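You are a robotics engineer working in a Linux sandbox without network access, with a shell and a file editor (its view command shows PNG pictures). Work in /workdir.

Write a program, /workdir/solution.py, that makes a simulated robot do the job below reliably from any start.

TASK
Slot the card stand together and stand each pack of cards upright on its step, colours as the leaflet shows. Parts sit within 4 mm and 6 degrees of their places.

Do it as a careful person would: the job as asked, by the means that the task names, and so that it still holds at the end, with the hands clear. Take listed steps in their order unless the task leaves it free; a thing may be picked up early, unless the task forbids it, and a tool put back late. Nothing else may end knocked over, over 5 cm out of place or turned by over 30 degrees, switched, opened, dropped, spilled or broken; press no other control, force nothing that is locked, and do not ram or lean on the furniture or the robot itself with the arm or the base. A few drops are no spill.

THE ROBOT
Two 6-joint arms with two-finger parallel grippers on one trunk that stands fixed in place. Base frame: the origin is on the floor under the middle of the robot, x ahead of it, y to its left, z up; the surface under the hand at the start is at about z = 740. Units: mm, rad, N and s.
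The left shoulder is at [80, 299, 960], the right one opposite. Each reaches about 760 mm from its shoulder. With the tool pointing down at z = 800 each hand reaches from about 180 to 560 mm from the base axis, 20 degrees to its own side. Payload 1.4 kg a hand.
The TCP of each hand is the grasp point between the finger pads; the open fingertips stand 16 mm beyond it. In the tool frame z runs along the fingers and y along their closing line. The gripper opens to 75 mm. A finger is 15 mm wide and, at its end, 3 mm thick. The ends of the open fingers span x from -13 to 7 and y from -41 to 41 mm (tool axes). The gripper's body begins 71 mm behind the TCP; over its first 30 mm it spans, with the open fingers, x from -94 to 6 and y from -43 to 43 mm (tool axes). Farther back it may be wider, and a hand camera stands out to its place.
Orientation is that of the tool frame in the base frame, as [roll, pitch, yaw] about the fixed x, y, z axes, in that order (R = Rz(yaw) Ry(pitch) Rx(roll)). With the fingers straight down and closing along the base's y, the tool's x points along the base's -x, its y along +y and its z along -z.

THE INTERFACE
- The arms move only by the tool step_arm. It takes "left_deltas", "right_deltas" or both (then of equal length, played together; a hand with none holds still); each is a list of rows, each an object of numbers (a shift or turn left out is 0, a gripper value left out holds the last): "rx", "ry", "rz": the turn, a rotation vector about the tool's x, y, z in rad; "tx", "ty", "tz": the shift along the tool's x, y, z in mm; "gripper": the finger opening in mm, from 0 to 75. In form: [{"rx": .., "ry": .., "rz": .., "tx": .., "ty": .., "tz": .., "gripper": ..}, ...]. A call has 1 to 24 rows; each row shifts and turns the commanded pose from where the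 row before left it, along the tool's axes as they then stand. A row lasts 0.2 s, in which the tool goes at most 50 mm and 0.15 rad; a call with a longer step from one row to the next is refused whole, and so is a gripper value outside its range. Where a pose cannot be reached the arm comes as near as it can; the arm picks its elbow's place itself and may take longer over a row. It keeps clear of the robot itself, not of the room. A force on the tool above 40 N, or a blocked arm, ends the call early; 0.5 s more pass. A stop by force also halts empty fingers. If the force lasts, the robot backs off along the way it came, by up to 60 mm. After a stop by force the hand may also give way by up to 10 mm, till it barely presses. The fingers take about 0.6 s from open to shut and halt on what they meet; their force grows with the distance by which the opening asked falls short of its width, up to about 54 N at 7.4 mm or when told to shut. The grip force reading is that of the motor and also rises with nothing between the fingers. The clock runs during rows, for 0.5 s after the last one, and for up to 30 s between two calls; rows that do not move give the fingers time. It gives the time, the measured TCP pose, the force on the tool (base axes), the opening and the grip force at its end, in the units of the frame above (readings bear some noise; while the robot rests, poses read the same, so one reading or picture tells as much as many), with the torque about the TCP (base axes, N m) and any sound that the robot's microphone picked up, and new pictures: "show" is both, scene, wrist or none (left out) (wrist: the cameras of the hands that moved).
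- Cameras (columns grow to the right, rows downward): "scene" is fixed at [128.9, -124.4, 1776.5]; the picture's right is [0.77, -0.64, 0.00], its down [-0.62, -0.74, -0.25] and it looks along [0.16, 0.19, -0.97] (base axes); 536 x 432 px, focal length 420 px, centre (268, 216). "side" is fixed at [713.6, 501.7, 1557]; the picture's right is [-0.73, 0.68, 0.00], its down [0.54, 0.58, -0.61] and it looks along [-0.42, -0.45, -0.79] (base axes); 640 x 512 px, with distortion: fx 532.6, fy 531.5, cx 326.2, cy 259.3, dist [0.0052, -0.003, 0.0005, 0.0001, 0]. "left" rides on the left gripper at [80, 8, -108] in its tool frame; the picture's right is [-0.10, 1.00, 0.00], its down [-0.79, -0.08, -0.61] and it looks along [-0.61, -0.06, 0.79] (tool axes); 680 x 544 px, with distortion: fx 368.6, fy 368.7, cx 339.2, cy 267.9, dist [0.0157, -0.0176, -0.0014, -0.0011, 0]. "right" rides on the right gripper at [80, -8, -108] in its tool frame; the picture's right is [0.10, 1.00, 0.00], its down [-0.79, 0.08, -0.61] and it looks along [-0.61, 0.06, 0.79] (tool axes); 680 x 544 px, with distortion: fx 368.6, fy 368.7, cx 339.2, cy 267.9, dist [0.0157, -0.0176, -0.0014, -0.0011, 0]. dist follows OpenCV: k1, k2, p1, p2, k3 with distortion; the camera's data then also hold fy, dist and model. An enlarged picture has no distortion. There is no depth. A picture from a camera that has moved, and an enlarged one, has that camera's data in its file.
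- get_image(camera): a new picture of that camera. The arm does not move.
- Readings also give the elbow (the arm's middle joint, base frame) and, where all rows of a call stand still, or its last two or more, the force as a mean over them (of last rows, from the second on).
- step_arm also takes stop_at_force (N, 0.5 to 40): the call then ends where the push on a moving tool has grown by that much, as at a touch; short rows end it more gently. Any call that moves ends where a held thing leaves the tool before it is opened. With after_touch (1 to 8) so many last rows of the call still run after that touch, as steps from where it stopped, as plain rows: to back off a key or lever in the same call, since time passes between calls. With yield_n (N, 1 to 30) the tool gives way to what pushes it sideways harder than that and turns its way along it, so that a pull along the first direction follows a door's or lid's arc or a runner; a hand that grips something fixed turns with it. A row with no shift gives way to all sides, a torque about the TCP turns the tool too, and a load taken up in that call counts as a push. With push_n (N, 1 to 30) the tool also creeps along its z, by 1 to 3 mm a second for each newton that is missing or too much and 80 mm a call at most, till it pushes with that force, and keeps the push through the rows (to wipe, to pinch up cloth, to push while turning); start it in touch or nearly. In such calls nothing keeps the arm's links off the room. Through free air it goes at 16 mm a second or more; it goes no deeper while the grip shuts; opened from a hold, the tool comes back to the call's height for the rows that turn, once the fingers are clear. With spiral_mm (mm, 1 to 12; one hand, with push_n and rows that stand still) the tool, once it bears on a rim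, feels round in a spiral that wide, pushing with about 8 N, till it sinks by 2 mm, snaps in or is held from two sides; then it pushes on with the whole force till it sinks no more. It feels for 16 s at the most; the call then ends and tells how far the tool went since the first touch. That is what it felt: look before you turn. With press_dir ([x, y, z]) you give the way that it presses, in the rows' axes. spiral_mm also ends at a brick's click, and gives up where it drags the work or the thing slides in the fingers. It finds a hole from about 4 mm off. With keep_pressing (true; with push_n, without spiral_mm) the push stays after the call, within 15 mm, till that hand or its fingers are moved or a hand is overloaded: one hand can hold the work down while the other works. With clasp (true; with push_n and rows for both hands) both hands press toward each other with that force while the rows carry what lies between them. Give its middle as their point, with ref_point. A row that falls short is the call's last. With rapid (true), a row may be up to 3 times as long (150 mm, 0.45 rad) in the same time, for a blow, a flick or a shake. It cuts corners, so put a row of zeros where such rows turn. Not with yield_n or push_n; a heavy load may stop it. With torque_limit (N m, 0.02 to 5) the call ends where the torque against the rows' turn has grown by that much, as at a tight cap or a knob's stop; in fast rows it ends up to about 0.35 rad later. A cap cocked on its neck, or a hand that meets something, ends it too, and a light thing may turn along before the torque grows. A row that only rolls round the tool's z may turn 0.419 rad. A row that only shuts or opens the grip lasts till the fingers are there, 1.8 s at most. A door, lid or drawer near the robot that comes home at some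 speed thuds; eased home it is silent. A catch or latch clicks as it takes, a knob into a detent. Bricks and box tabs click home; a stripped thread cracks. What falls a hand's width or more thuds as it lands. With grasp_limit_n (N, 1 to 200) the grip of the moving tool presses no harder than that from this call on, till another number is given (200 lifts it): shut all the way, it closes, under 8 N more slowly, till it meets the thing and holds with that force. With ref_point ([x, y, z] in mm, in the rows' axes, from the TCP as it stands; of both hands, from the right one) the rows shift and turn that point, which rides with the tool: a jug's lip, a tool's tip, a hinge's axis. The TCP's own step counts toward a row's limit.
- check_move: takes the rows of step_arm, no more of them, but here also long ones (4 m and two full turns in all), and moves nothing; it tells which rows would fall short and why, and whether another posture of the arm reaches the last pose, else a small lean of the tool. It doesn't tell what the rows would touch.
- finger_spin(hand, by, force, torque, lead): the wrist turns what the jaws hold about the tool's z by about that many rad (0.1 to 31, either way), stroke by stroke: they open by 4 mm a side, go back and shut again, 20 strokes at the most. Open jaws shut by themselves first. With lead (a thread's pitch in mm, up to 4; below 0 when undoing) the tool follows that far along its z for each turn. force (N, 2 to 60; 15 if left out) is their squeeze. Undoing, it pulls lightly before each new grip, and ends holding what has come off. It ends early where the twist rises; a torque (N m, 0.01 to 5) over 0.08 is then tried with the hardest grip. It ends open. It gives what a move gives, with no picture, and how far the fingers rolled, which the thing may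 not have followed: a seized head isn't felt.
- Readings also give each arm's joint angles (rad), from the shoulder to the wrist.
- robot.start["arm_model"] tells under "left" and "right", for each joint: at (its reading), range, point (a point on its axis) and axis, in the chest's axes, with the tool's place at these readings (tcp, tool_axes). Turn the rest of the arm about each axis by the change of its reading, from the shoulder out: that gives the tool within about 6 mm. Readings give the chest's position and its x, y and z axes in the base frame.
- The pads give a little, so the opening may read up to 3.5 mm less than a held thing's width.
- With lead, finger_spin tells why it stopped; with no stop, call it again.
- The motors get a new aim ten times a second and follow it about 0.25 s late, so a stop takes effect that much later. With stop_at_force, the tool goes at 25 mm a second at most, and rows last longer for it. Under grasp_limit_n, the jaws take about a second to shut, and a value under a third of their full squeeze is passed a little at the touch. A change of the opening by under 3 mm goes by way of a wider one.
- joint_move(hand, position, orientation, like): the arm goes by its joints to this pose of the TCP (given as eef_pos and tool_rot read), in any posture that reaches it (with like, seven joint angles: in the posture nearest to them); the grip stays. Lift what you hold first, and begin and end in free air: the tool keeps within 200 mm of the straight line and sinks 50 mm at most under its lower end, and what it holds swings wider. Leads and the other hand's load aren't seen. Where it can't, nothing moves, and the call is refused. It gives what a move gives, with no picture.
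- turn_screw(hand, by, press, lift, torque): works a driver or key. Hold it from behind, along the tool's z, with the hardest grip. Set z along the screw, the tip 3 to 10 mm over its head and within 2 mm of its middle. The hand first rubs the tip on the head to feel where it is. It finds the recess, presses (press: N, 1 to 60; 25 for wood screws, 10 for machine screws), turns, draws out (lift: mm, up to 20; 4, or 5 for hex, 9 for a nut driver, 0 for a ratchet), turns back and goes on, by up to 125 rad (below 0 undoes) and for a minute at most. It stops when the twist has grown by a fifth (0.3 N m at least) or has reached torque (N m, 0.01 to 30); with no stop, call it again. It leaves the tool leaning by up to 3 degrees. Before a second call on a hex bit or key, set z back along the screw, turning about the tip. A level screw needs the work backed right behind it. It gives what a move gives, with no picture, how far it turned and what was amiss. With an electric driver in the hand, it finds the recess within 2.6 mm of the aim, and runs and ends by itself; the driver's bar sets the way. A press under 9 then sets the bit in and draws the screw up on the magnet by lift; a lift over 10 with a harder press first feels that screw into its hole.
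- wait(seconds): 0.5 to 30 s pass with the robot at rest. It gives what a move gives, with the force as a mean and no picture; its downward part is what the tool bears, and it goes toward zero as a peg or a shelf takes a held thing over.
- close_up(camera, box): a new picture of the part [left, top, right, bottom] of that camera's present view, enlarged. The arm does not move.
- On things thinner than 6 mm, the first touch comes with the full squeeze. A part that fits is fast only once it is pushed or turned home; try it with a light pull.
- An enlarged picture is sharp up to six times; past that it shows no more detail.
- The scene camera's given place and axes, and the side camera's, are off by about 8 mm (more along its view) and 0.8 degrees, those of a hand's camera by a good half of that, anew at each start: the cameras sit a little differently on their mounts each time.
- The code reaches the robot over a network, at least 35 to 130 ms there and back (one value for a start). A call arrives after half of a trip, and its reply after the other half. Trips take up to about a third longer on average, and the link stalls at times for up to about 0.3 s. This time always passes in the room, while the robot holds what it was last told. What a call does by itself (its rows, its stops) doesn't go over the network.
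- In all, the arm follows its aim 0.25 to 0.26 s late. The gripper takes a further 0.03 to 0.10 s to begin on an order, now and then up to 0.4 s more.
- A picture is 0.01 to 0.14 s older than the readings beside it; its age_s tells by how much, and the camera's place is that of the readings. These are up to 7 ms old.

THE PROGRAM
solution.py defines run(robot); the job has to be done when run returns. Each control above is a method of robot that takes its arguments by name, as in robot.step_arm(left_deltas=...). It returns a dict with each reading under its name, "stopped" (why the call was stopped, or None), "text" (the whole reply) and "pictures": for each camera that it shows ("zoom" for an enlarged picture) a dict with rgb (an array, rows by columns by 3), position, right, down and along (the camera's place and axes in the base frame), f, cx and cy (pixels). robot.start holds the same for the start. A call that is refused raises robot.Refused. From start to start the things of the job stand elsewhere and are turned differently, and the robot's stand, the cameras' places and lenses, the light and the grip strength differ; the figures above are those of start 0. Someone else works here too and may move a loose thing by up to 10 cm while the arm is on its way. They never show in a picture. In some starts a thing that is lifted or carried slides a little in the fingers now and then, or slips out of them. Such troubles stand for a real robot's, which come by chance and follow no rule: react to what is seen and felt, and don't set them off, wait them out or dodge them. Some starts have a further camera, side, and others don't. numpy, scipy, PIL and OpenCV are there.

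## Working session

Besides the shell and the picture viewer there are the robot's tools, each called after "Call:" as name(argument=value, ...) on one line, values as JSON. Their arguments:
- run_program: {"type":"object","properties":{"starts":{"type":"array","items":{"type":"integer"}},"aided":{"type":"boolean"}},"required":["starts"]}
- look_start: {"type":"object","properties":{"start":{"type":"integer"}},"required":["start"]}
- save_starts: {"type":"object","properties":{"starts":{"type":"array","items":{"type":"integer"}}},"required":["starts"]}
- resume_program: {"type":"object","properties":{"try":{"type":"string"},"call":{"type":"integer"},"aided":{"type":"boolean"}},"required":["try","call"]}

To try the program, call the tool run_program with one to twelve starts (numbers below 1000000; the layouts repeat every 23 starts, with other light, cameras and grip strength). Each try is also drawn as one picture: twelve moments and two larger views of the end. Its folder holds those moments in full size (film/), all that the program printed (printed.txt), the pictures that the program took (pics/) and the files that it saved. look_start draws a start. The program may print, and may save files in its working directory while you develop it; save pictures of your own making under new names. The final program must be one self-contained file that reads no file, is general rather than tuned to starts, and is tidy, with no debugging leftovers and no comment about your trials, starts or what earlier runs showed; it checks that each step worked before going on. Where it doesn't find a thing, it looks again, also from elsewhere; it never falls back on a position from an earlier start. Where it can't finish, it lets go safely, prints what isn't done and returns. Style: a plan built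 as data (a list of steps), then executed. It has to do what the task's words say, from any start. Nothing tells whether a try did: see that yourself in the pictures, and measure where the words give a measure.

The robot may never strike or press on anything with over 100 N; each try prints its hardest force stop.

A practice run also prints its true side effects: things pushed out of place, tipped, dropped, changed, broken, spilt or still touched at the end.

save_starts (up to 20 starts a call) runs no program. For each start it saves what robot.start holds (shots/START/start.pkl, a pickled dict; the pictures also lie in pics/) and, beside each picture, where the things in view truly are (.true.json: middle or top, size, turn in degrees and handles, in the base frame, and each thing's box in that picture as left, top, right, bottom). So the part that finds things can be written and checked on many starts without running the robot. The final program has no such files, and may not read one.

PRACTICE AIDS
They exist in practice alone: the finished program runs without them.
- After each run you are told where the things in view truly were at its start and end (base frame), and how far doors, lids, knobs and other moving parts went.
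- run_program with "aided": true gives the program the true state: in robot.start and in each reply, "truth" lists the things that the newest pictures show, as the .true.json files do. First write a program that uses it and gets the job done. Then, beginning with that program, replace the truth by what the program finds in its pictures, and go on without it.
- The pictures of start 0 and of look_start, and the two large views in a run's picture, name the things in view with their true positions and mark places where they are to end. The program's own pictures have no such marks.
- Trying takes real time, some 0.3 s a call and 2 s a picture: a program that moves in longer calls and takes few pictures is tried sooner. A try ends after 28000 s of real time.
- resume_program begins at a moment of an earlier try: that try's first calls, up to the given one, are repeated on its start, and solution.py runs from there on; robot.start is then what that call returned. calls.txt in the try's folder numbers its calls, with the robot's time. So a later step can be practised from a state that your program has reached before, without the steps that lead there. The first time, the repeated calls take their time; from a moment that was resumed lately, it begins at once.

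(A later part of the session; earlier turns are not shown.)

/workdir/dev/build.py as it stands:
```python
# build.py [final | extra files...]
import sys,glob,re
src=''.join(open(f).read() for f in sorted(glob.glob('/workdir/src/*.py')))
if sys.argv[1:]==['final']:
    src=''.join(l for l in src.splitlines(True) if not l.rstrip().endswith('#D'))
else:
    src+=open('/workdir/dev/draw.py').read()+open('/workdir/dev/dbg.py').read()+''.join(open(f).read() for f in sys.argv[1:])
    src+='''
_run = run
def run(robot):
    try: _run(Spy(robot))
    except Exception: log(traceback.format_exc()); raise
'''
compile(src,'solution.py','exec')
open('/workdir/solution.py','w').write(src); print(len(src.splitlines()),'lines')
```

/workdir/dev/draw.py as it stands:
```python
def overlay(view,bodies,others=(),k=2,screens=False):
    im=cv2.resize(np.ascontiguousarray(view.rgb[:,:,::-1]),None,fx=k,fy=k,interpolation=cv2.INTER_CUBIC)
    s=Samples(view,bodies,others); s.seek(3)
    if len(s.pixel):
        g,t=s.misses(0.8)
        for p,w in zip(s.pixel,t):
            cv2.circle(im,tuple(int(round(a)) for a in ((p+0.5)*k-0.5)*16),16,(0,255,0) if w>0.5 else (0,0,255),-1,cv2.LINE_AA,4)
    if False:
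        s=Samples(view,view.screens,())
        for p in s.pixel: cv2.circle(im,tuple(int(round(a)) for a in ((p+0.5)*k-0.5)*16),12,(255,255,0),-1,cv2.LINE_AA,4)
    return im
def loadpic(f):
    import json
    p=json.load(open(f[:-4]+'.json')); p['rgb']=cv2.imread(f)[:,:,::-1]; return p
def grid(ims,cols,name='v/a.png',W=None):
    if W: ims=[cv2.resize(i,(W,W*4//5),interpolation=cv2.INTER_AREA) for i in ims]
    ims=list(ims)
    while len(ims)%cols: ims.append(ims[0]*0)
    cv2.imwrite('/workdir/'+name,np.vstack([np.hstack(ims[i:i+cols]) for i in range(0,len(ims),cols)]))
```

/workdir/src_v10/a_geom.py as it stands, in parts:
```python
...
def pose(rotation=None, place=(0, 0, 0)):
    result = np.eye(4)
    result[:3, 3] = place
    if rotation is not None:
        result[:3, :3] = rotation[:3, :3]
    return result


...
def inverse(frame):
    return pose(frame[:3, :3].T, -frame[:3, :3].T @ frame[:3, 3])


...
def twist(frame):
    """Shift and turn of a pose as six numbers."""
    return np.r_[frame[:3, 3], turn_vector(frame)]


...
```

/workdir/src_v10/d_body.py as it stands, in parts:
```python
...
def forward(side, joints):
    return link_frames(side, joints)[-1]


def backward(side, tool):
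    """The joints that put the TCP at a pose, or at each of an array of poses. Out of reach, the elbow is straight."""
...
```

Call:
run_program(starts=[160,161,162,163,164,165,166,167,168,169,170,171])

```text
start 160: the program ran to its end; ended at 1116 s after 516 calls; force stops 0; side effects: none; picture: runs/040_start160/film.png
truly, at the start (base frame, mm): card stand base middle [467.0, -27.0, 749.0], turned -32.0 degrees; stepped cheek middle [454.0, 355.0, 838.0], turned -94.0 degrees; stepped cheek middle [464.0, -367.0, 838.0], turned -82.0 degrees; teal name slat middle [346.0, 244.0, 790.0], turned -94.0 degrees; plain slat middle [386.0, 241.0, 790.0], turned -94.0 degrees; plain slat middle [426.0, 239.0, 790.0], turned -94.0 degrees; plain slat middle [466.0, 236.0, 790.0], turned -94.0 degrees; plain slat middle [506.0, 233.0, 790.0], turned -94.0 degrees; plain slat middle [545.0, 230.0, 790.0], turned -94.0 degrees; yellow notecard pack middle [447.0, -253.0, 793.0], turned -82.0 degrees; pink notecard pack middle [544.0, -238.0, 793.0], turned -82.0 degrees; green notecard pack middle [350.0, -267.0, 793.0], turned -82.0 degrees; purple notecard pack middle [398.0, -260.0, 793.0], turned -82.0 degrees; blue notecard pack middle [495.0, -245.0, 793.0], turned -82.0 degrees; slat tray middle [448.0, 267.0, 756.0], turned -94.0 degrees; card pack tray middle [452.0, -288.0, 756.0], turned -82.0 degrees
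truly, at the end (base frame, mm): card stand base middle [356.0, -27.0, 749.0], turned -90.0 degrees; stepped cheek middle [356.0, 18.0, 837.0], turned -90.0 degrees; stepped cheek middle [357.0, -72.0, 837.0], turned -90.0 degrees; teal name slat middle [304.0, -28.0, 802.0], turned -89.0 degrees; plain slat middle [325.0, -27.0, 828.0], turned -89.0 degrees; plain slat middle [345.0, -27.0, 854.0], turned -89.0 degrees; plain slat middle [366.0, -27.0, 880.0], turned -89.0 degrees; plain slat middle [387.0, -27.0, 906.0], turned -89.0 degrees; plain slat middle [409.0, -27.0, 932.0], turned -89.0 degrees; yellow notecard pack middle [313.0, -28.0, 859.0], turned -89.0 degrees; pink notecard pack middle [334.0, -29.0, 885.0], turned -89.0 degrees; green notecard pack middle [354.0, -29.0, 911.0], turned -89.0 degrees; purple notecard pack middle [375.0, -29.0, 937.0], turned -89.0 degrees; blue notecard pack middle [396.0, -26.0, 963.0], turned -89.0 degrees; card pack tray middle [452.0, -288.0, 756.0], turned -82.0 degrees; slat tray middle [448.0, 267.0, 756.0], turned -94.0 degrees
The stand is slotted together and every pack stands on its step.

start 161: the program ran to its end; ended at 1430 s after 619 calls; force stops 0; side effects: none; picture: runs/040_start161/film.png
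truly, at the start (base frame, mm): card stand base middle [436.0, 74.0, 749.0], turned 85.0 degrees; stepped cheek middle [401.0, 445.0, 838.0], turned -90.0 degrees; stepped cheek middle [399.0, -267.0, 838.0], turned -91.0 degrees; teal name slat middle [302.0, 327.0, 790.0], turned -90.0 degrees; plain slat middle [342.0, 327.0, 790.0], turned -90.0 degrees; plain slat middle [382.0, 327.0, 790.0], turned -90.0 degrees; plain slat middle [422.0, 328.0, 790.0], turned -90.0 degrees; plain slat middle [462.0, 328.0, 790.0], turned -90.0 degrees; plain slat middle [502.0, 328.0, 790.0], turned -90.0 degrees; yellow notecard pack middle [400.0, -151.0, 793.0], turned -91.0 degrees; pink notecard pack middle [498.0, -152.0, 793.0], turned -91.0 degrees; green notecard pack middle [302.0, -150.0, 793.0], turned -91.0 degrees; purple notecard pack middle [351.0, -151.0, 793.0], turned -91.0 degrees; blue notecard pack middle [449.0, -152.0, 793.0], turned -91.0 degrees; slat tray middle [402.0, 357.0, 756.0], turned -90.0 degrees; card pack tray middle [400.0, -187.0, 756.0], turned -91.0 degrees
truly, at the end (base frame, mm): card stand base middle [359.0, 49.0, 749.0], turned -90.0 degrees; stepped cheek middle [359.0, 94.0, 837.0], turned -90.0 degrees; stepped cheek middle [359.0, 4.0, 837.0], turned -90.0 degrees; teal name slat middle [307.0, 49.0, 802.0], turned -89.0 degrees; plain slat middle [328.0, 49.0, 828.0], turned -89.0 degrees; plain slat middle [348.0, 49.0, 854.0], turned -89.0 degrees; plain slat middle [369.0, 49.0, 880.0], turned -89.0 degrees; plain slat middle [390.0, 49.0, 906.0], turned -89.0 degrees; plain slat middle [411.0, 49.0, 932.0], turned -89.0 degrees; yellow notecard pack middle [317.0, 48.0, 859.0], turned -89.0 degrees; pink notecard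 pack middle [338.0, 48.0, 885.0], turned -89.0 degrees; green notecard pack middle [359.0, 47.0, 911.0], turned -89.0 degrees; purple notecard pack middle [378.0, 48.0, 937.0], turned -89.0 degrees; blue notecard pack middle [398.0, 50.0, 963.0], turned -89.0 degrees; slat tray middle [402.0, 357.0, 756.0], turned -90.0 degrees; card pack tray middle [400.0, -187.0, 756.0], turned -91.0 degrees
The stand is slotted together and every pack stands on its step.

start 162: the program ran to its end; ended at 1439 s after 621 calls; force stops 0; side effects: none; picture: runs/040_start162/film.png
truly, at the start (base frame, mm): card stand base middle [507.0, 34.0, 749.0], turned 112.0 degrees; stepped cheek middle [500.0, 393.0, 838.0], turned -90.0 degrees; stepped cheek middle [529.0, -312.0, 838.0], turned -78.0 degrees; teal name slat middle [400.0, 275.0, 790.0], turned -90.0 degrees; plain slat middle [440.0, 275.0, 790.0], turned -90.0 degrees; plain slat middle [480.0, 275.0, 790.0], turned -90.0 degrees; plain slat middle [520.0, 275.0, 790.0], turned -90.0 degrees; plain slat middle [560.0, 275.0, 790.0], turned -90.0 degrees; plain slat middle [600.0, 275.0, 790.0], turned -90.0 degrees; yellow notecard pack middle [506.0, -199.0, 793.0], turned -78.0 degrees; pink notecard pack middle [602.0, -179.0, 793.0], turned -78.0 degrees; green notecard pack middle [410.0, -218.0, 793.0], turned -78.0 degrees; purple notecard pack middle [458.0, -209.0, 793.0], turned -78.0 degrees; blue notecard pack middle [554.0, -189.0, 793.0], turned -78.0 degrees; slat tray middle [500.0, 305.0, 756.0], turned -90.0 degrees; card pack tray middle [513.0, -234.0, 756.0], turned -78.0 degrees
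truly, at the end (base frame, mm): card stand base middle [410.0, 2.0, 749.0], turned -89.0 degrees; stepped cheek middle [410.0, 47.0, 837.0], turned -89.0 degrees; stepped cheek middle [411.0, -43.0, 837.0], turned -89.0 degrees; teal name slat middle [358.0, 1.0, 802.0], turned -89.0 degrees; plain slat middle [379.0, 1.0, 828.0], turned -89.0 degrees; plain slat middle [400.0, 2.0, 854.0], turned -89.0 degrees; plain slat middle [421.0, 2.0, 880.0], turned -89.0 degrees; plain slat middle [442.0, 2.0, 906.0], turned -89.0 degrees; plain slat middle [463.0, 3.0, 932.0], turned -89.0 degrees; yellow notecard pack middle [368.0, 0.0, 859.0], turned -89.0 degrees; pink notecard pack middle [390.0, 2.0, 885.0], turned -89.0 degrees; green notecard pack middle [409.0, 1.0, 911.0], turned -89.0 degrees; purple notecard pack middle [431.0, 0.0, 937.0], turned -89.0 degrees; blue notecard pack middle [451.0, 2.0, 963.0], turned -89.0 degrees; slat tray middle [499.0, 305.0, 756.0], turned -90.0 degrees; card pack tray middle [506.0, -234.0, 756.0], turned -77.0 degrees
While trying to set out the base: the base slipped out of the fingers
While trying to set out the base: the base is not where it should be
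The stand is slotted together and every pack stands on its step.

start 163: the program ran to its end; ended at 1224 s after 550 calls; force stops 0; side effects: none; picture: runs/040_start163/film.png
truly, at the start (base frame, mm): card stand base middle [409.0, 52.0, 749.0], turned 82.0 degrees; stepped cheek middle [444.0, 401.0, 838.0], turned -90.0 degrees; stepped cheek middle [486.0, -288.0, 838.0], turned -78.0 degrees; teal name slat middle [344.0, 283.0, 790.0], turned -90.0 degrees; plain slat middle [384.0, 283.0, 790.0], turned -90.0 degrees; plain slat middle [424.0, 283.0, 790.0], turned -90.0 degrees; plain slat middle [464.0, 283.0, 790.0], turned -90.0 degrees; plain slat middle [504.0, 283.0, 790.0], turned -90.0 degrees; plain slat middle [544.0, 283.0, 790.0], turned -90.0 degrees; yellow notecard pack middle [462.0, -174.0, 793.0], turned -78.0 degrees; pink notecard pack middle [558.0, -154.0, 793.0], turned -78.0 degrees; green notecard pack middle [367.0, -194.0, 793.0], turned -78.0 degrees; purple notecard pack middle [414.0, -184.0, 793.0], turned -78.0 degrees; blue notecard pack middle [510.0, -164.0, 793.0], turned -78.0 degrees; slat tray middle [444.0, 313.0, 756.0], turned -90.0 degrees; card pack tray middle [470.0, -209.0, 756.0], turned -78.0 degrees
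truly, at the end (base frame, mm): card stand base middle [369.0, 21.0, 749.0], turned -89.0 degrees; stepped cheek middle [369.0, 66.0, 837.0], turned -89.0 degrees; stepped cheek middle [370.0, -24.0, 837.0], turned -89.0 degrees; teal name slat middle [317.0, 20.0, 802.0], turned -89.0 degrees; plain slat middle [338.0, 21.0, 828.0], turned -89.0 degrees; plain slat middle [359.0, 21.0, 854.0], turned -89.0 degrees; plain slat middle [379.0, 21.0, 880.0], turned -89.0 degrees; plain slat middle [400.0, 22.0, 906.0], turned -89.0 degrees; plain slat middle [422.0, 22.0, 932.0], turned -89.0 degrees; yellow notecard pack middle [326.0, 21.0, 859.0], turned -89.0 degrees; pink notecard pack middle [347.0, 23.0, 885.0], turned -89.0 degrees; green notecard pack middle [368.0, 21.0, 911.0], turned -89.0 degrees; purple notecard pack middle [388.0, 22.0, 937.0], turned -89.0 degrees; blue notecard pack middle [409.0, 23.0, 963.0], turned -89.0 degrees; slat tray middle [444.0, 313.0, 756.0], turned -90.0 degrees; card pack tray middle [470.0, -209.0, 756.0], turned -78.0 degrees
While trying to set out the base: the base slipped out of the fingers
The stand is slotted together and every pack stands on its step.

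start 164: the program ran to its end; ended at 1366 s after 582 calls; force stops 0; side effects: none; picture: runs/040_start164/film.png
truly, at the start (base frame, mm): card stand base middle [449.0, 15.0, 749.0], turned -17.0 degrees; stepped cheek middle [491.0, 353.0, 838.0], turned -85.0 degrees; stepped cheek middle [520.0, -356.0, 838.0], turned -86.0 degrees; teal name slat middle [403.0, 226.0, 790.0], turned -85.0 degrees; plain slat middle [443.0, 230.0, 790.0], turned -85.0 degrees; plain slat middle [483.0, 234.0, 790.0], turned -85.0 degrees; plain slat middle [523.0, 237.0, 790.0], turned -85.0 degrees; plain slat middle [562.0, 241.0, 790.0], turned -85.0 degrees; plain slat middle [602.0, 245.0, 790.0], turned -85.0 degrees; yellow notecard pack middle [512.0, -241.0, 793.0], turned -86.0 degrees; pink notecard pack middle [610.0, -234.0, 793.0], turned -86.0 degrees; green notecard pack middle [414.0, -247.0, 793.0], turned -86.0 degrees; purple notecard pack middle [463.0, -244.0, 793.0], turned -86.0 degrees; blue notecard pack middle [561.0, -238.0, 793.0], turned -86.0 degrees; card pack tray middle [514.0, -277.0, 756.0], turned -86.0 degrees; slat tray middle [500.0, 265.0, 756.0], turned -85.0 degrees
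truly, at the end (base frame, mm): card stand base middle [412.0, -20.0, 749.0], turned -90.0 degrees; stepped cheek middle [412.0, 25.0, 837.0], turned -90.0 degrees; stepped cheek middle [413.0, -65.0, 837.0], turned -90.0 degrees; teal name slat middle [360.0, -20.0, 802.0], turned -89.0 degrees; plain slat middle [381.0, -20.0, 828.0], turned -90.0 degrees; plain slat middle [402.0, -20.0, 854.0], turned -89.0 degrees; plain slat middle [422.0, -20.0, 880.0], turned -90.0 degrees; plain slat middle [444.0, -20.0, 906.0], turned -90.0 degrees; plain slat middle [464.0, -19.0, 932.0], turned -90.0 degrees; yellow notecard pack middle [370.0, -21.0, 859.0], turned -90.0 degrees; pink notecard pack middle [390.0, -21.0, 885.0], turned -90.0 degrees; green notecard pack middle [411.0, -21.0, 911.0], turned -89.0 degrees; purple notecard pack middle [431.0, -21.0, 937.0], turned -90.0 degrees; blue notecard pack middle [454.0, -20.0, 963.0], turned -90.0 degrees; slat tray middle [500.0, 265.0, 756.0], turned -85.0 degrees; card pack tray middle [513.0, -276.0, 756.0], turned -86.0 degrees
The stand is slotted together and every pack stands on its step.

start 165: the program ran to its end; ended at 1074 s after 501 calls; force stops 0; side effects: none; picture: runs/040_start165/film.png
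truly, at the start (base frame, mm): card stand base middle [435.0, -9.0, 749.0], turned 161.0 degrees; stepped cheek middle [485.0, 343.0, 838.0], turned -83.0 degrees; stepped cheek middle [505.0, -355.0, 838.0], turned -95.0 degrees; teal name slat middle [400.0, 214.0, 790.0], turned -83.0 degrees; plain slat middle [439.0, 219.0, 790.0], turned -83.0 degrees; plain slat middle [479.0, 223.0, 790.0], turned -83.0 degrees; plain slat middle [519.0, 228.0, 790.0], turned -83.0 degrees; plain slat middle [559.0, 233.0, 790.0], turned -83.0 degrees; plain slat middle [598.0, 238.0, 790.0], turned -83.0 degrees; yellow notecard pack middle [514.0, -239.0, 793.0], turned -95.0 degrees; pink notecard pack middle [612.0, -247.0, 793.0], turned -95.0 degrees; green notecard pack middle [417.0, -231.0, 793.0], turned -95.0 degrees; purple notecard pack middle [465.0, -235.0, 793.0], turned -95.0 degrees; blue notecard pack middle [563.0, -243.0, 793.0], turned -95.0 degrees; slat tray middle [495.0, 256.0, 756.0], turned -83.0 degrees; card pack tray middle [511.0, -275.0, 756.0], turned -95.0 degrees
truly, at the end (base frame, mm): card stand base middle [408.0, -24.0, 749.0], turned -90.0 degrees; stepped cheek middle [408.0, 21.0, 837.0], turned -90.0 degrees; stepped cheek middle [408.0, -69.0, 837.0], turned -90.0 degrees; teal name slat middle [356.0, -24.0, 802.0], turned -90.0 degrees; plain slat middle [376.0, -24.0, 828.0], turned -90.0 degrees; plain slat middle [398.0, -24.0, 854.0], turned -90.0 degrees; plain slat middle [419.0, -24.0, 880.0], turned -90.0 degrees; plain slat middle [439.0, -24.0, 906.0], turned -89.0 degrees; plain slat middle [460.0, -24.0, 932.0], turned -90.0 degrees; yellow notecard pack middle [366.0, -24.0, 859.0], turned -90.0 degrees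; pink notecard pack middle [386.0, -24.0, 885.0], turned -90.0 degrees; green notecard pack middle [407.0, -24.0, 911.0], turned -90.0 degrees; purple notecard pack middle [428.0, -23.0, 937.0], turned -89.0 degrees; blue notecard pack middle [448.0, -24.0, 963.0], turned -89.0 degrees; slat tray middle [494.0, 256.0, 756.0], turned -83.0 degrees; card pack tray middle [511.0, -275.0, 756.0], turned -95.0 degrees
The stand is slotted together and every pack stands on its step.

start 166: the program ran to its end; ended at 1185 s after 528 calls; force stops 0; side effects: none; picture: runs/040_start166/film.png
truly, at the start (base frame, mm): card stand base middle [509.0, 69.0, 749.0], turned -161.0 degrees; stepped cheek middle [475.0, 459.0, 838.0], turned -113.0 degrees; stepped cheek middle [457.0, -259.0, 838.0], turned -93.0 degrees; teal name slat middle [338.0, 388.0, 790.0], turned -113.0 degrees; plain slat middle [375.0, 373.0, 790.0], turned -113.0 degrees; plain slat middle [412.0, 357.0, 790.0], turned -113.0 degrees; plain slat middle [448.0, 342.0, 790.0], turned -113.0 degrees; plain slat middle [485.0, 327.0, 790.0], turned -113.0 degrees; plain slat middle [522.0, 311.0, 790.0], turned -113.0 degrees; yellow notecard pack middle [463.0, -143.0, 793.0], turned -93.0 degrees; pink notecard pack middle [561.0, -148.0, 793.0], turned -93.0 degrees; green notecard pack middle [365.0, -138.0, 793.0], turned -93.0 degrees; purple notecard pack middle [414.0, -141.0, 793.0], turned -93.0 degrees; blue notecard pack middle [512.0, -146.0, 793.0], turned -93.0 degrees; slat tray middle [442.0, 377.0, 756.0], turned -113.0 degrees; card pack tray middle [461.0, -179.0, 756.0], turned -93.0 degrees
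truly, at the end (base frame, mm): card stand base middle [363.0, 61.0, 749.0], turned -90.0 degrees; stepped cheek middle [363.0, 106.0, 837.0], turned -90.0 degrees; stepped cheek middle [363.0, 16.0, 837.0], turned -90.0 degrees; teal name slat middle [310.0, 61.0, 802.0], turned -90.0 degrees; plain slat middle [331.0, 61.0, 828.0], turned -90.0 degrees; plain slat middle [353.0, 61.0, 854.0], turned -90.0 degrees; plain slat middle [373.0, 61.0, 880.0], turned -90.0 degrees; plain slat middle [394.0, 61.0, 906.0], turned -90.0 degrees; plain slat middle [415.0, 61.0, 932.0], turned -90.0 degrees; yellow notecard pack middle [319.0, 60.0, 859.0], turned -90.0 degrees; pink notecard pack middle [340.0, 61.0, 885.0], turned -90.0 degrees; green notecard pack middle [363.0, 58.0, 911.0], turned -90.0 degrees; purple notecard pack middle [385.0, 60.0, 937.0], turned -90.0 degrees; blue notecard pack middle [403.0, 60.0, 963.0], turned -90.0 degrees; slat tray middle [441.0, 377.0, 756.0], turned -113.0 degrees; card pack tray middle [461.0, -179.0, 756.0], turned -93.0 degrees
The stand is slotted together and every pack stands on its step.

start 167: the program ran to its end; ended at 1166 s after 534 calls; force stops 0; side effects: none; picture: runs/040_start167/film.png
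truly, at the start (base frame, mm): card stand base middle [460.0, -15.0, 749.0], turned -157.0 degrees; stepped cheek middle [461.0, 353.0, 838.0], turned -101.0 degrees; stepped cheek middle [450.0, -345.0, 838.0], turned -90.0 degrees; teal name slat middle [339.0, 257.0, 790.0], turned -101.0 degrees; plain slat middle [379.0, 249.0, 790.0], turned -101.0 degrees; plain slat middle [418.0, 241.0, 790.0], turned -101.0 degrees; plain slat middle [457.0, 233.0, 790.0], turned -101.0 degrees; plain slat middle [496.0, 225.0, 790.0], turned -101.0 degrees; plain slat middle [535.0, 217.0, 790.0], turned -101.0 degrees; yellow notecard pack middle [450.0, -229.0, 793.0], turned -90.0 degrees; pink notecard pack middle [548.0, -229.0, 793.0], turned -90.0 degrees; green notecard pack middle [352.0, -229.0, 793.0], turned -90.0 degrees; purple notecard pack middle [401.0, -229.0, 793.0], turned -90.0 degrees; blue notecard pack middle [499.0, -229.0, 793.0], turned -90.0 degrees; slat tray middle [443.0, 266.0, 756.0], turned -101.0 degrees; card pack tray middle [450.0, -265.0, 756.0], turned -90.0 degrees
truly, at the end (base frame, mm): card stand base middle [352.0, 5.0, 749.0], turned -89.0 degrees; stepped cheek middle [352.0, 50.0, 837.0], turned -89.0 degrees; stepped cheek middle [353.0, -40.0, 837.0], turned -89.0 degrees; teal name slat middle [300.0, 4.0, 802.0], turned -89.0 degrees; plain slat middle [321.0, 4.0, 828.0], turned -89.0 degrees; plain slat middle [343.0, 5.0, 854.0], turned -89.0 degrees; plain slat middle [363.0, 5.0, 880.0], turned -89.0 degrees; plain slat middle [384.0, 5.0, 906.0], turned -89.0 degrees; plain slat middle [405.0, 5.0, 932.0], turned -89.0 degrees; yellow notecard pack middle [309.0, 2.0, 859.0], turned -89.0 degrees; pink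 notecard pack middle [331.0, 4.0, 885.0], turned -89.0 degrees; green notecard pack middle [354.0, 5.0, 911.0], turned -89.0 degrees; purple notecard pack middle [374.0, 4.0, 937.0], turned -89.0 degrees; blue notecard pack middle [393.0, 4.0, 963.0], turned -89.0 degrees; card pack tray middle [450.0, -265.0, 756.0], turned -90.0 degrees; slat tray middle [444.0, 266.0, 756.0], turned -102.0 degrees
The stand is slotted together and every pack stands on its step.

start 168: the program ran to its end; ended at 467 s after 210 calls; force stops 0; side effects: none; picture: runs/040_start168/film.png
truly, at the start (base frame, mm): card stand base middle [488.0, -123.0, 749.0], turned 10.0 degrees; stepped cheek middle [443.0, 237.0, 838.0], turned -86.0 degrees; stepped cheek middle [447.0, -460.0, 838.0], turned -93.0 degrees; teal name slat middle [351.0, 113.0, 790.0], turned -86.0 degrees; plain slat middle [391.0, 115.0, 790.0], turned -86.0 degrees; plain slat middle [431.0, 118.0, 790.0], turned -86.0 degrees; plain slat middle [471.0, 121.0, 790.0], turned -86.0 degrees; plain slat middle [511.0, 124.0, 790.0], turned -86.0 degrees; plain slat middle [551.0, 126.0, 790.0], turned -86.0 degrees; yellow notecard pack middle [453.0, -344.0, 793.0], turned -93.0 degrees; pink notecard pack middle [551.0, -349.0, 793.0], turned -93.0 degrees; green notecard pack middle [355.0, -339.0, 793.0], turned -93.0 degrees; purple notecard pack middle [404.0, -341.0, 793.0], turned -93.0 degrees; blue notecard pack middle [502.0, -346.0, 793.0], turned -93.0 degrees; card pack tray middle [451.0, -380.0, 756.0], turned -93.0 degrees; slat tray middle [449.0, 149.0, 756.0], turned -86.0 degrees
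truly, at the end (base frame, mm): card stand base middle [351.0, -95.0, 749.0], turned -90.0 degrees; stepped cheek middle [352.0, -50.0, 837.0], turned -90.0 degrees; stepped cheek middle [351.0, -140.0, 837.0], turned -90.0 degrees; teal name slat middle [351.0, 113.0, 790.0], turned -86.0 degrees; plain slat middle [391.0, 115.0, 790.0], turned -86.0 degrees; plain slat middle [431.0, 118.0, 790.0], turned -86.0 degrees; plain slat middle [471.0, 121.0, 790.0], turned -86.0 degrees; plain slat middle [511.0, 124.0, 790.0], turned -86.0 degrees; plain slat middle [551.0, 126.0, 790.0], turned -86.0 degrees; yellow notecard pack middle [453.0, -344.0, 793.0], turned -93.0 degrees; pink notecard pack middle [551.0, -349.0, 793.0], turned -93.0 degrees; green notecard pack middle [355.0, -339.0, 793.0], turned -93.0 degrees; purple notecard pack middle [404.0, -341.0, 793.0], turned -93.0 degrees; blue notecard pack middle [502.0, -346.0, 793.0], turned -93.0 degrees; card pack tray middle [451.0, -380.0, 756.0], turned -93.0 degrees
While trying to slot in slat 1: the right arm did not get there: out of reach
While trying to slot in slat 1: the right arm did not get there: out of reach
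While trying to slot in slat 1: the right arm did not get there: out of reach
While trying to slot in slat 1: the right arm did not get there: out of reach
While trying to slot in slat 1: the right arm did not get there: out of reach
While trying to slot in slat 1: the right arm did not get there: out of reach
Stopped because the right arm did not get there: out of reach. Not done: slot in slat 1; slot in slat 2; slot in slat 3; slot in slat 4; slot in slat 5; slot in slat 6; stand its pack on step 1; stand its pack on step 2; stand its pack on step 3; stand its pack on step 4; stand its pack on step 5; see that all is in place; draw the hands back.

start 169: the program ran to its end; ended at 1284 s after 587 calls; force stops 0; side effects: none; picture: runs/040_start169/film.png
truly, at the start (base frame, mm): card stand base middle [544.0, -13.0, 749.0], turned -18.0 degrees; stepped cheek middle [503.0, 356.0, 838.0], turned -95.0 degrees; stepped cheek middle [500.0, -345.0, 838.0], turned -90.0 degrees; teal name slat middle [394.0, 247.0, 790.0], turned -95.0 degrees; plain slat middle [434.0, 244.0, 790.0], turned -95.0 degrees; plain slat middle [474.0, 240.0, 790.0], turned -95.0 degrees; plain slat middle [514.0, 237.0, 790.0], turned -95.0 degrees; plain slat middle [553.0, 234.0, 790.0], turned -95.0 degrees; plain slat middle [593.0, 231.0, 790.0], turned -95.0 degrees; yellow notecard pack middle [500.0, -229.0, 793.0], turned -90.0 degrees; pink notecard pack middle [598.0, -229.0, 793.0], turned -90.0 degrees; green notecard pack middle [402.0, -229.0, 793.0], turned -90.0 degrees; purple notecard pack middle [451.0, -229.0, 793.0], turned -90.0 degrees; blue notecard pack middle [549.0, -229.0, 793.0], turned -90.0 degrees; slat tray middle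 [496.0, 269.0, 756.0], turned -95.0 degrees; card pack tray middle [500.0, -265.0, 756.0], turned -90.0 degrees
truly, at the end (base frame, mm): card stand base middle [403.0, -18.0, 749.0], turned -90.0 degrees; stepped cheek middle [404.0, 28.0, 837.0], turned -90.0 degrees; stepped cheek middle [404.0, -62.0, 837.0], turned -90.0 degrees; teal name slat middle [351.0, -18.0, 802.0], turned -90.0 degrees; plain slat middle [373.0, -18.0, 828.0], turned -90.0 degrees; plain slat middle [393.0, -18.0, 854.0], turned -90.0 degrees; plain slat middle [414.0, -18.0, 880.0], turned -90.0 degrees; plain slat middle [434.0, -17.0, 906.0], turned -90.0 degrees; plain slat middle [456.0, -17.0, 932.0], turned -90.0 degrees; yellow notecard pack middle [360.0, -18.0, 859.0], turned -90.0 degrees; pink notecard pack middle [384.0, -17.0, 885.0], turned -90.0 degrees; green notecard pack middle [402.0, -17.0, 911.0], turned -90.0 degrees; purple notecard pack middle [423.0, -17.0, 937.0], turned -90.0 degrees; blue notecard pack middle [443.0, -17.0, 963.0], turned -90.0 degrees; slat tray middle [496.0, 269.0, 756.0], turned -95.0 degrees; card pack tray middle [500.0, -265.0, 756.0], turned -90.0 degrees
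The stand is slotted together and every pack stands on its step.

start 170: the program ran to its end; ended at 1177 s after 546 calls; force stops 0; side effects: none; picture: runs/040_start170/film.png
truly, at the start (base frame, mm): card stand base middle [503.0, -5.0, 749.0], turned 168.0 degrees; stepped cheek middle [502.0, 349.0, 838.0], turned -93.0 degrees; stepped cheek middle [502.0, -339.0, 838.0], turned -91.0 degrees; teal name slat middle [397.0, 236.0, 790.0], turned -93.0 degrees; plain slat middle [437.0, 234.0, 790.0], turned -93.0 degrees; plain slat middle [477.0, 232.0, 790.0], turned -93.0 degrees; plain slat middle [517.0, 230.0, 790.0], turned -93.0 degrees; plain slat middle [557.0, 229.0, 790.0], turned -93.0 degrees; plain slat middle [597.0, 227.0, 790.0], turned -93.0 degrees; yellow notecard pack middle [505.0, -223.0, 793.0], turned -91.0 degrees; pink notecard pack middle [603.0, -226.0, 793.0], turned -91.0 degrees; green notecard pack middle [407.0, -221.0, 793.0], turned -91.0 degrees; purple notecard pack middle [456.0, -222.0, 793.0], turned -91.0 degrees; blue notecard pack middle [554.0, -224.0, 793.0], turned -91.0 degrees; slat tray middle [498.0, 261.0, 756.0], turned -93.0 degrees; card pack tray middle [504.0, -259.0, 756.0], turned -91.0 degrees
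truly, at the end (base frame, mm): card stand base middle [403.0, -12.0, 749.0], turned -90.0 degrees; stepped cheek middle [403.0, 34.0, 837.0], turned -90.0 degrees; stepped cheek middle [403.0, -57.0, 837.0], turned -90.0 degrees; teal name slat middle [350.0, -11.0, 802.0], turned -90.0 degrees; plain slat middle [371.0, -11.0, 828.0], turned -90.0 degrees; plain slat middle [392.0, -11.0, 854.0], turned -90.0 degrees; plain slat middle [413.0, -11.0, 880.0], turned -90.0 degrees; plain slat middle [434.0, -12.0, 906.0], turned -90.0 degrees; plain slat middle [456.0, -12.0, 932.0], turned -90.0 degrees; yellow notecard pack middle [359.0, -12.0, 859.0], turned -90.0 degrees; pink notecard pack middle [380.0, -13.0, 885.0], turned -90.0 degrees; green notecard pack middle [401.0, -11.0, 911.0], turned -90.0 degrees; purple notecard pack middle [422.0, -12.0, 937.0], turned -90.0 degrees; blue notecard pack middle [444.0, -13.0, 963.0], turned -89.0 degrees; card pack tray middle [504.0, -259.0, 756.0], turned -91.0 degrees; slat tray middle [498.0, 261.0, 756.0], turned -92.0 degrees
The stand is slotted together and every pack stands on its step.

start 171: the program ran to its end; ended at 1260 s after 567 calls; force stops 0; side effects: none; picture: runs/040_start171/film.png
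truly, at the start (base frame, mm): card stand base middle [395.0, -131.0, 749.0], turned 92.0 degrees; stepped cheek middle [486.0, 248.0, 838.0], turned -85.0 degrees; stepped cheek middle [508.0, -455.0, 838.0], turned -92.0 degrees; teal name slat middle [397.0, 122.0, 790.0], turned -85.0 degrees; plain slat middle [437.0, 125.0, 790.0], turned -85.0 degrees; plain slat middle [477.0, 129.0, 790.0], turned -85.0 degrees; plain slat middle [517.0, 132.0, 790.0], turned -85.0 degrees; plain slat middle [556.0, 136.0, 790.0], turned -85.0 degrees; plain slat middle [596.0, 139.0, 790.0], turned -85.0 degrees; yellow notecard pack middle [511.0, -339.0, 793.0], turned -92.0 degrees; pink notecard pack middle [609.0, -342.0, 793.0], turned -92.0 degrees; green notecard pack middle [413.0, -336.0, 793.0], turned -92.0 degrees; purple notecard pack middle [462.0, -338.0, 793.0], turned -92.0 degrees; blue notecard pack middle [560.0, -340.0, 793.0], turned -92.0 degrees; slat tray middle [494.0, 160.0, 756.0], turned -85.0 degrees; card pack tray middle [510.0, -375.0, 756.0], turned -92.0 degrees
truly, at the end (base frame, mm): card stand base middle [409.0, -87.0, 749.0], turned -89.0 degrees; stepped cheek middle [408.0, -42.0, 837.0], turned -89.0 degrees; stepped cheek middle [410.0, -132.0, 837.0], turned -89.0 degrees; teal name slat middle [357.0, -88.0, 802.0], turned -89.0 degrees; plain slat middle [377.0, -87.0, 828.0], turned -89.0 degrees; plain slat middle [398.0, -87.0, 854.0], turned -89.0 degrees; plain slat middle [419.0, -86.0, 880.0], turned -89.0 degrees; plain slat middle [440.0, -86.0, 906.0], turned -89.0 degrees; plain slat middle [461.0, -86.0, 932.0], turned -89.0 degrees; yellow notecard pack middle [368.0, -88.0, 859.0], turned -89.0 degrees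; pink notecard pack middle [386.0, -87.0, 885.0], turned -89.0 degrees; green notecard pack middle [406.0, -88.0, 911.0], turned -89.0 degrees; purple notecard pack middle [428.0, -87.0, 937.0], turned -89.0 degrees; blue notecard pack middle [449.0, -87.0, 963.0], turned -89.0 degrees; card pack tray middle [505.0, -374.0, 756.0], turned -91.0 degrees
The stand is slotted together and every pack stands on its step.
```

```bash
cd /workdir; cp solution.py dev/solution_040.py; cat src/d_body.py; sed -n 140,320p src/e_arm.py
```

```text
# ---------------------------------------------------------------- the arms' build
# Joints, from the shoulder out: pan, shoulder, elbow, wrist pitch, wrist yaw, roll. Side is 1 on the left, else -1.

LOWEST = np.array([-1.5, -1.2, 0.42, -1.536, -1.536, -2.059])
HIGHEST = np.array([1.5, 1.9, 2.75, 1.536, 1.536, 2.059])
JOINT_AXES = (2, 1, 1, 1, 0, 2)
UPPER_ARM, FOREARM, ELBOW_SET, WRIST = 264.0, 245.0, 60.0, 74.0
TOOL = np.array([44.0, 0.0, 166.3])
DOWN = pose(np.diag([-1.0, 1.0, -1.0]))
LINKS = {1: Shape(box(-33, 33, -45, 45, -30, 297)),
         2: Shape(box(-88, 33, -45, 45, -33, 70), box(-88, -32, -38, 38, 70, 275)),
         3: Shape(box(-70, 35, -35, 35, -30, 104)),
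         5: Shape(box(-73, -15, -29, 29, -190, -101), box(-15, 70, -10, 10, -135, -118),
                  box(64, 106, -24, 24, -140, -96))}
FIXTURES = [Body("table", Shape(box(190, 1000, -800, 800, TABLE - 100, TABLE))),
            Body("trunk", Shape(box(-80, 190, -420, 420, 800, 895), box(-65, 10, -35, 35, 895, 1600))),
            Body("bounds", Shape(box(-300, 1000, -800, -690, 700, 1600), box(-300, 1000, 690, 800, 700, 1600)))]
UNSEEN = Body("whatever stands on the table", Shape(box(330, 1000, -600, 600, TABLE, TABLE + 190)))


def shoulder(side):
    return np.array([60.0, 300.0 * side, 960.0])


def link_frames(side, joints):
    """The frame after each joint, the last moved on to the TCP. Takes one posture or an array of them."""
    joints = np.asarray(joints, float)
    starts = (shoulder(side), (20, 0, 0), (0, 0, UPPER_ARM), (-ELBOW_SET, 0, FOREARM), (0, 0, WRIST), (0, 0, 0))
    frames = [np.eye(4)]
    for index, (axis, start) in enumerate(zip(JOINT_AXES, starts)):
        step = np.broadcast_to(shift(*start), joints.shape[:-1] + (4, 4)).copy()
        a, b, angle = (axis + 1) % 3, (axis + 2) % 3, joints[..., index]
        step[..., a, a] = step[..., b, b] = np.cos(angle)
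        step[..., b, a], step[..., a, b] = np.sin(angle), -np.sin(angle)
        frames.append(frames[-1] @ step)
    return frames[1:-1] + [frames[-1] @ shift(*TOOL)]


def forward(side, joints):
    return link_frames(side, joints)[-1]


def backward(side, tool):
    """The joints that put the TCP at a pose, or at each of an array of poses. Out of reach, the elbow is straight."""
    axes = tool[..., :3, :3]
    wrist = tool[..., :3, 3] - axes @ TOOL - shoulder(side)
    pan = np.arctan2(wrist[..., 1], wrist[..., 0])
    cos, sin = np.cos(pan)[..., None], np.sin(pan)[..., None]
    outward, across = cos * axes[..., 0, :] + sin * axes[..., 1, :], cos * axes[..., 1, :] - sin * axes[..., 0, :]
    pitch = np.arctan2(outward[..., 2], axes[..., 2, 2]) % (2 * np.pi)
    out = np.hypot(wrist[..., 0], wrist[..., 1]) - 20 - WRIST * np.sin(pitch)
    up = wrist[..., 2] - WRIST * np.cos(pitch)
    forearm = np.hypot(ELBOW_SET, FOREARM)
    bend = np.arccos(np.clip((out ** 2 + up ** 2 - UPPER_ARM ** 2 - forearm ** 2) / (2 * UPPER_ARM * forearm), -1, 1))
    lean = np.arctan2(out, up) - np.arctan2(forearm * np.sin(bend), UPPER_ARM + forearm * np.cos(bend))
    elbow = bend + np.arctan2(ELBOW_SET, FOREARM)
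    return np.stack([pan, lean, elbow, pitch - lean - elbow, -np.arcsin(np.clip(across[..., 2], -1, 1)),
                     np.arctan2(across[..., 0], across[..., 1])], -1)


def jacobian(side, joints):
    """How the TCP shifts and turns, along its own axes, with each joint."""
    frames = link_frames(side, joints)
    local = inverse(frames[-1]) @ np.array(frames[:-1] + [frames[-1] @ shift(*-TOOL)])
    axes = local[np.arange(6), :3, JOINT_AXES]
    return np.c_[np.cross(local[:, :3, 3], axes), axes].T


def leeway(joints):
    """How far the joint that is nearest to its limit is from it."""
    return np.minimum(joints - LOWEST, HIGHEST - joints).min(-1)


@lru_cache(maxsize=20)
def hand_shape(opening, fingers=True, pitch=18):
    """The gripper in the tool's frame; its edges are those of the fingers that its own camera sees."""
    prisms, edges = [box(-94, 6, -43, 43, -101, -68)], []
    for side in (-1, 1):
        slices = [(3.5, [(6.5, 16), (-6, 16), (-10, 8.5), (-21, -4), (6.5, -4)]),
                  (8, [(6.5, -4), (-21, -4), (-38, -23), (6.5, -23)]),
                  (15, [(6.5, -23), (-38, -23), (-55, -42), (6.5, -42)]),
                  (22, [(6.5, -42), (-55, -42), (-92, -62), (-92, -75), (6.5, -75)])]
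        for thickness, outline in slices if fingers else ():
            prisms.append(Prism(1, *sorted(side * (opening / 2 + np.array([0, thickness]))), outline))
        for ends in (((-10, -0.4, 8.5), (-38, 1.0, -23.4)), ((6.5, 2.86, 10), (6.5, 5.34, -4)),
                     ((6.5, 7.22, -14), (6.5, 18.93, -42))):
            edges.append([(x, side * (y + opening / 2), z) for x, y, z in ends] + [(0.6, 0, -0.8)] * 2)
    return Shape(*prisms, edges=np.array(edges), pitch=pitch)
        return [frame + tools - frames[-1] for frame in frames]

    def saw_itself(self, view, doubt):
        """Take in where a fitted view of the hand's camera shows the tool to be."""
        reading, seen = forward(self.side, self.joints), view.pose @ inverse(self.mount)
        self.calibration.learn(self.joints, twist(inverse(reading) @ seen), doubt)
        self.residue = inverse(reading @ untwist(self.calibration.guess(self.joints)[0])) @ seen
        self.drift = shift(*carry(reading, -TOOL) - carry(seen, -TOOL))

    def look(self, points=None, border=12):
        self.camera.pose = self.tool() @ self.mount
        view = self.camera.look(points, border)
        view.riders = self.riders(round(self.opening))
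        return view

    def riders(self, opening):
        """The hand, somewhat enlarged, in its own camera's frame."""
        return [Body("hand", hand_shape(opening + grow), inverse(self.mount) @ shift(z=2)) for grow in (-3, 3)]

    def bodies(self, tool=None):
        """The links and the hand, with the tool where it is or at another pose."""
        frames = self.links(self.tool() if tool is None else tool)
        return [Body("link", shape, frames[k]) for k, shape in (*LINKS.items(), (5, hand_shape(round(self.opening))))]

    def room(self, tools, bodies, opening=None):
        """The distance from the bodies to the arm and what it holds, at each tool pose."""
        frames = self.links(np.asarray(tools))
        hand = hand_shape(round(self.opening if opening is None else opening))
        load = [(5, carry(self.hold, self.held.shape.studs))] if self.held else []
        parts = [(k, LINKS[k].studs) for k in (2, 3, 5)] + [(5, hand.studs)] + load
        return room(np.concatenate([spread(frames[k], studs) for k, studs in parts], -2), bodies)

    def run(self, postures, opening=None):
        """Send the arm through the postures."""
        rows, aims, last = [], [], self.aim
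        for aim in np.clip(np.array(postures) - self.sag, LOWEST - 0.04, HIGHEST):
            for count in range(1, 200):
                frames = forward(self.side, np.linspace(last, aim, count + 1))
                steps = np.array([twist(inverse(a) @ b) for a, b in zip(frames, frames[1:])])
                if np.all(np.linalg.norm(steps.reshape(-1, 2, 3), axis=2) < (self.STRIDE, self.SWING)):
                    break
            rows += [dict(zip(("tx", "ty", "tz", "rx", "ry", "rz"), map(float, step))) for step in steps]
            aims += list(np.linspace(last, aim, count + 1)[1:])
            last = aim
        if opening is not None:
            rows[0]["gripper"], self.shut = float(opening), opening == 0
        for first in range(0, len(rows), self.ROWS):
            reply = self.robot.step_arm(**{self.name + "_deltas": rows[first:first + self.ROWS]})
            self.note(reply)
            stopped = reply["stopped"] or ("out of reach" if "out of reach" in reply["text"] else "")
            self.aim = self.joints if stopped else aims[:first + self.ROWS][-1]
            if self.held:
                self.held.pose = self.tool() @ self.hold
                if "left the tool" in stopped or self.opening < 1.5:
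                    raise Slipped(self.unload())
            if stopped:
                raise Trouble(f"the {self.name} arm did not get there: {stopped}")

    def grip(self, opening):
        self.run([self.aim + self.sag] * 3, opening)

    def take(self, body):
        """Reckon from now on with a body in the fingers."""
        added = 0 if self.held else WEIGHTS[body.shape]
        self.held, self.hold = body, inverse(self.tool()) @ body.pose
        self.sag = self.sag + self.give(added)

    def give(self, newtons):
        """How far the joints give under a downward force on the middle of the held body."""
        force = self.tool()[2, :3] * -newtons
        lever = (self.hold @ inverse(self.held.pose) @ self.held.middle())[:3, 3]
        return jacobian(self.side, self.joints).T @ np.r_[force, np.cross(lever, force)] / self.STIFFNESS

    def unload(self):
        """Reckon no longer with the held body, and give it."""
        body = self.held
        if body:
            self.sag, self.held = self.sag - self.give(WEIGHTS[body.shape]), None
        return body

    def let_go(self, opening):
        """Stop pressing, and open the fingers by stages, so that they do not spring open."""
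        self.unload()
        self.run([self.posture(shift(z=2) @ self.tool())] * 2)
        for stage in self.opening + np.array([-4, -0.5, 3]):
            if 3 < stage < opening - 3:
                self.grip(stage)
        self.grip(opening)

    def shake(self, postures, sizes):
        """Go through the postures with a fine tremor, which keeps the joints from sticking."""
        beats = np.broadcast_to(sizes, len(postures)) * (-1) ** np.arange(len(postures))
        self.run([*(np.array(postures) + beats[:, None] * self.STICTION), postures[-1]])

    def line(self, tool, stride):
        """Postures along the straight way from the present aim to a tool pose."""
        start, end = forward(self.side, self.aim + self.sag), forward(self.side, self.posture(tool))
        way = twist(inverse(start) @ end)
        count = int(max(np.linalg.norm(way[:3]), 150 * np.linalg.norm(way[3:])) / stride) + 1
        return [backward(self.side, start @ untwist(way * k / count)) for k in range(1, count + 1)]

    def glide(self, tool, stride=2.5, tremor=1.2):
        self.shake(self.line(tool, stride), tremor)

    def press(self, tool, newtons):
        """Bring the held body to a pose and bear straight down on it there, with no push to the side."""
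        way = np.array(self.line(tool, 1.5) + [self.posture(tool)] * 10)
        share = np.clip((np.arange(len(way)) - len(way) + 14) / 9, 0, 1)
        self.shake(way + share[:, None] * self.give(newtons), 1.2)

    def settle(self, tool, within=1.0, tries=3):
        """Come to rest at a tool pose nearby, in free air, and learn how far the joints sag there."""
        goal, sag = self.posture(tool), self.sag
        for most in (30, 19, 15)[:tries]:
            way = self.line(tool, 4.0)
            self.shake(way + [goal] * 21, np.r_[np.full(len(way), 1.4), np.linspace(1.4, 0.2, 21)])
            miss = twist(inverse(forward(self.side, goal)) @ forward(self.side, self.joints))
            miss = np.linalg.norm(miss[:3]) + 40 * np.linalg.norm(miss[3:])
            self.sag = self.sag + (self.joints - goal) * np.interp(miss, (1.0, 4.0), (0.35, 1.0))
            self.sag = np.clip(self.sag, -self.MOST_SAG, self.MOST_SAG)
            log('   settle', self.name, round(miss, 2), 'sag', self.sag * 1000)  #D
            if miss > most:
                self.sag = sag
                raise Trouble(f"something is in the way of the {self.name} hand")
            if miss < within:
                break

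    def waypoints(self, goal):
        """The present posture, the goal, and postures that a way between them might pass through."""
        strays = RANDOM.normal((0, -0.15, -0.05, 0, 0, 0), 0.25, (300, 6)) * RANDOM.uniform(0.2, 1.6, (300, 1))
        ends = forward(self.side, [self.joints, goal])
        backed = [shift(z=up) @ ends @ shift(z=-back) for up, back in product((0, 20, 40, 70), (0, 45)) if up or back]
        stops = np.r_[backward(self.side, np.concatenate(backed)),
                      self.joints + RANDOM.uniform(0, 1, (300, 1)) * (goal - self.joints) + strays]
        return np.r_[[self.joints, goal], stops[leeway(stops) > 0.08][:120]]

    def route(self, goal, bodies, opening, margin):
        """The corners of the shortest way to a posture that keeps a margin from the bodies, or None."""
        def rooms(postures, errors):
            tools = forward(self.side, postures) @ np.array([untwist(error) for error in errors])
            return self.room(tools, bodies, opening)

        def clear(a, b):
            count = int(np.linalg.norm(stops[a] - stops[b]) / 0.06) + 3
            postures = np.linspace(stops[a], stops[b], count)
            near_ends = (free[:2] - 4 + 60 * np.linalg.norm(postures[:, None] - stops[:2], axis=2)).min(1)
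            return np.all(rooms(postures, np.linspace(offs[a], offs[b], count)) >= np.minimum(near_ends, margin))

        stops, passed = self.waypoints(goal), set()
        offs = np.array([self.calibration.guess(stop)[0] for stop in stops])
        free = rooms(stops, offs)
        usable = (free > margin) | (np.arange(len(stops)) < 2)
        lengths = (np.linalg.norm(stops[:, None] - stops, axis=2) + 0.1) * np.outer(usable, usable)
        for _ in range(500):
            before, way = dijkstra(lengths, indices=1, return_predecessors=True)[1], [0]
            if before[0] < 0:
                break
            while way[-1] != 1:
                way.append(before[way[-1]])
            for leg in set(zip(way, way[1:])) - passed:
                if not clear(*leg):
                    lengths[leg] = lengths[leg[::-1]] = 0
                    break
                passed.add(leg)
            else:
                log('   travel', self.name, 'via', len(way) - 2, 'checks', _, 'ends', free[:2], 'goal', goal, margin)  #D
                return stops[way]
        return None

    def travel(self, tool, bodies, opening=None):
        """Go to a tool pose by a way that keeps as clear of the bodies as it can."""
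        self.residue = np.eye(4)
        goal = self.posture(tool)
        for margin in (32, 24, 16):
            corners = self.route(goal, bodies, max(self.opening, opening or 0), margin)
            if corners is not None:
                ease = goal + unit(corners[-2] - goal) * min(0.04, np.linalg.norm(corners[-2] - goal))
                return self.run([*corners[1:-1], ease, goal], opening)
        raise Trouble(f"there is no free way for the {self.name} arm")
```

```bash
cd /workdir && sed -n 150,212p runs/040_start168/calls.txt | cut -c1-260; grep -l "meet the robot" runs/*/log.txt runs/*/calls.txt; grep -h -B2 "meet the robot" runs/*/log.txt | cut -c1-240 | head -60
```

```text
150 317.2 s step_arm
151 319.9 s step_arm
152 320.0 s get_image
153 324.6 s step_arm
154 324.6 s close_up
155 330.3 s step_arm
156 332.3 s step_arm
157 337.5 s step_arm
158 342.7 s step_arm
159 342.8 s close_up
160 348.3 s step_arm
161 348.4 s close_up
162 353.9 s step_arm
163 354.0 s close_up
164 357.1 s step_arm
165 357.2 s close_up
166 360.9 s step_arm
167 361.0 s close_up
168 362.2 s step_arm
169 363.4 s step_arm
170 364.8 s step_arm
171 366.0 s step_arm
172 371.4 s step_arm
173 372.2 s step_arm
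174 372.2 s close_up
175 376.4 s step_arm
176 376.5 s get_image
177 382.5 s step_arm
178 383.9 s step_arm
179 384.0 s get_image
180 389.9 s step_arm
181 392.9 s step_arm
182 394.3 s step_arm
183 396.7 s step_arm
184 398.6 s step_arm
185 401.6 s step_arm
186 402.5 s step_arm
187 403.4 s step_arm
188 404.4 s step_arm
189 405.2 s step_arm
190 406.1 s step_arm
191 407.1 s step_arm
192 408.1 s step_arm
193 413.5 s step_arm
194 417.9 s step_arm
195 421.5 s step_arm
196 426.9 s step_arm
197 428.9 s step_arm
198 434.1 s step_arm
199 437.7 s step_arm
200 443.1 s step_arm
201 445.0 s step_arm
202 448.6 s step_arm
203 449.6 s step_arm
204 450.8 s step_arm
205 452.0 s step_arm
206 453.4 s step_arm
207 458.9 s step_arm
208 459.7 s step_arm
209 463.8 s step_arm
210 466.7 s step_arm
runs/027_start99/log.txt
runs/038_start145/log.txt
[147 315s 222s]    viewpoint right 220 32 340 0
[147 315s 222s]    travel right via 0 checks 0 ends [59.93 60.  ] goal [ 0.64 -0.87  2.35  1.08 -0.05 -0.01] 32
[148 316s 222s]    TEXT ["right hand out of reach, approached as far as the arm can: row 2 (row 2: the arm would meet the robot's body; short by 7.0 mm and 0.0 rad)"]
--
[153 326s 290s]    viewpoint right 220 32 340 0
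[153 326s 290s]    travel right via 0 checks 0 ends [60. 60.] goal [ 0.71 -0.84  2.39  1.    0.    0.06] 32
[154 327s 291s]    TEXT ["right hand out of reach, approached as far as the arm can: row 2 (row 2: the arm would meet the robot's body; short by 7.0 mm and 0.017 rad)"]
```

```bash
cd /workdir && cat > dev/z1.py <<'E'

def run(robot):
    def joints(r, n):
        return backward(1 if n == 'left' else -1, pose(Rotation.from_euler("xyz", r[n + "_tool_rot"]).as_matrix(), r[n + "_eef_pos"]))
    s = robot.start
    print(s['text'])
    q = joints(s, 'right'); print('q', q, 'left', joints(s, 'left'))
    goal = np.array([0.71, -0.84, 2.39, 1., 0., 0.06])
    def rows(qs):
        fr = forward(-1, np.array(qs))
        return [dict(zip(("tx", "ty", "tz", "rx", "ry", "rz"), map(float, twist(inverse(a) @ b)))) for a, b in zip(fr, fr[1:])]
    way = np.linspace(q, goal, 21)
    print(np.c_[way, forward(-1, way)[:, :3, 3]])
    print(robot.check_move(right_deltas=rows(way))['text'])
E
python3 dev/build.py dev/z1.py
```

```text
1847 lines
```

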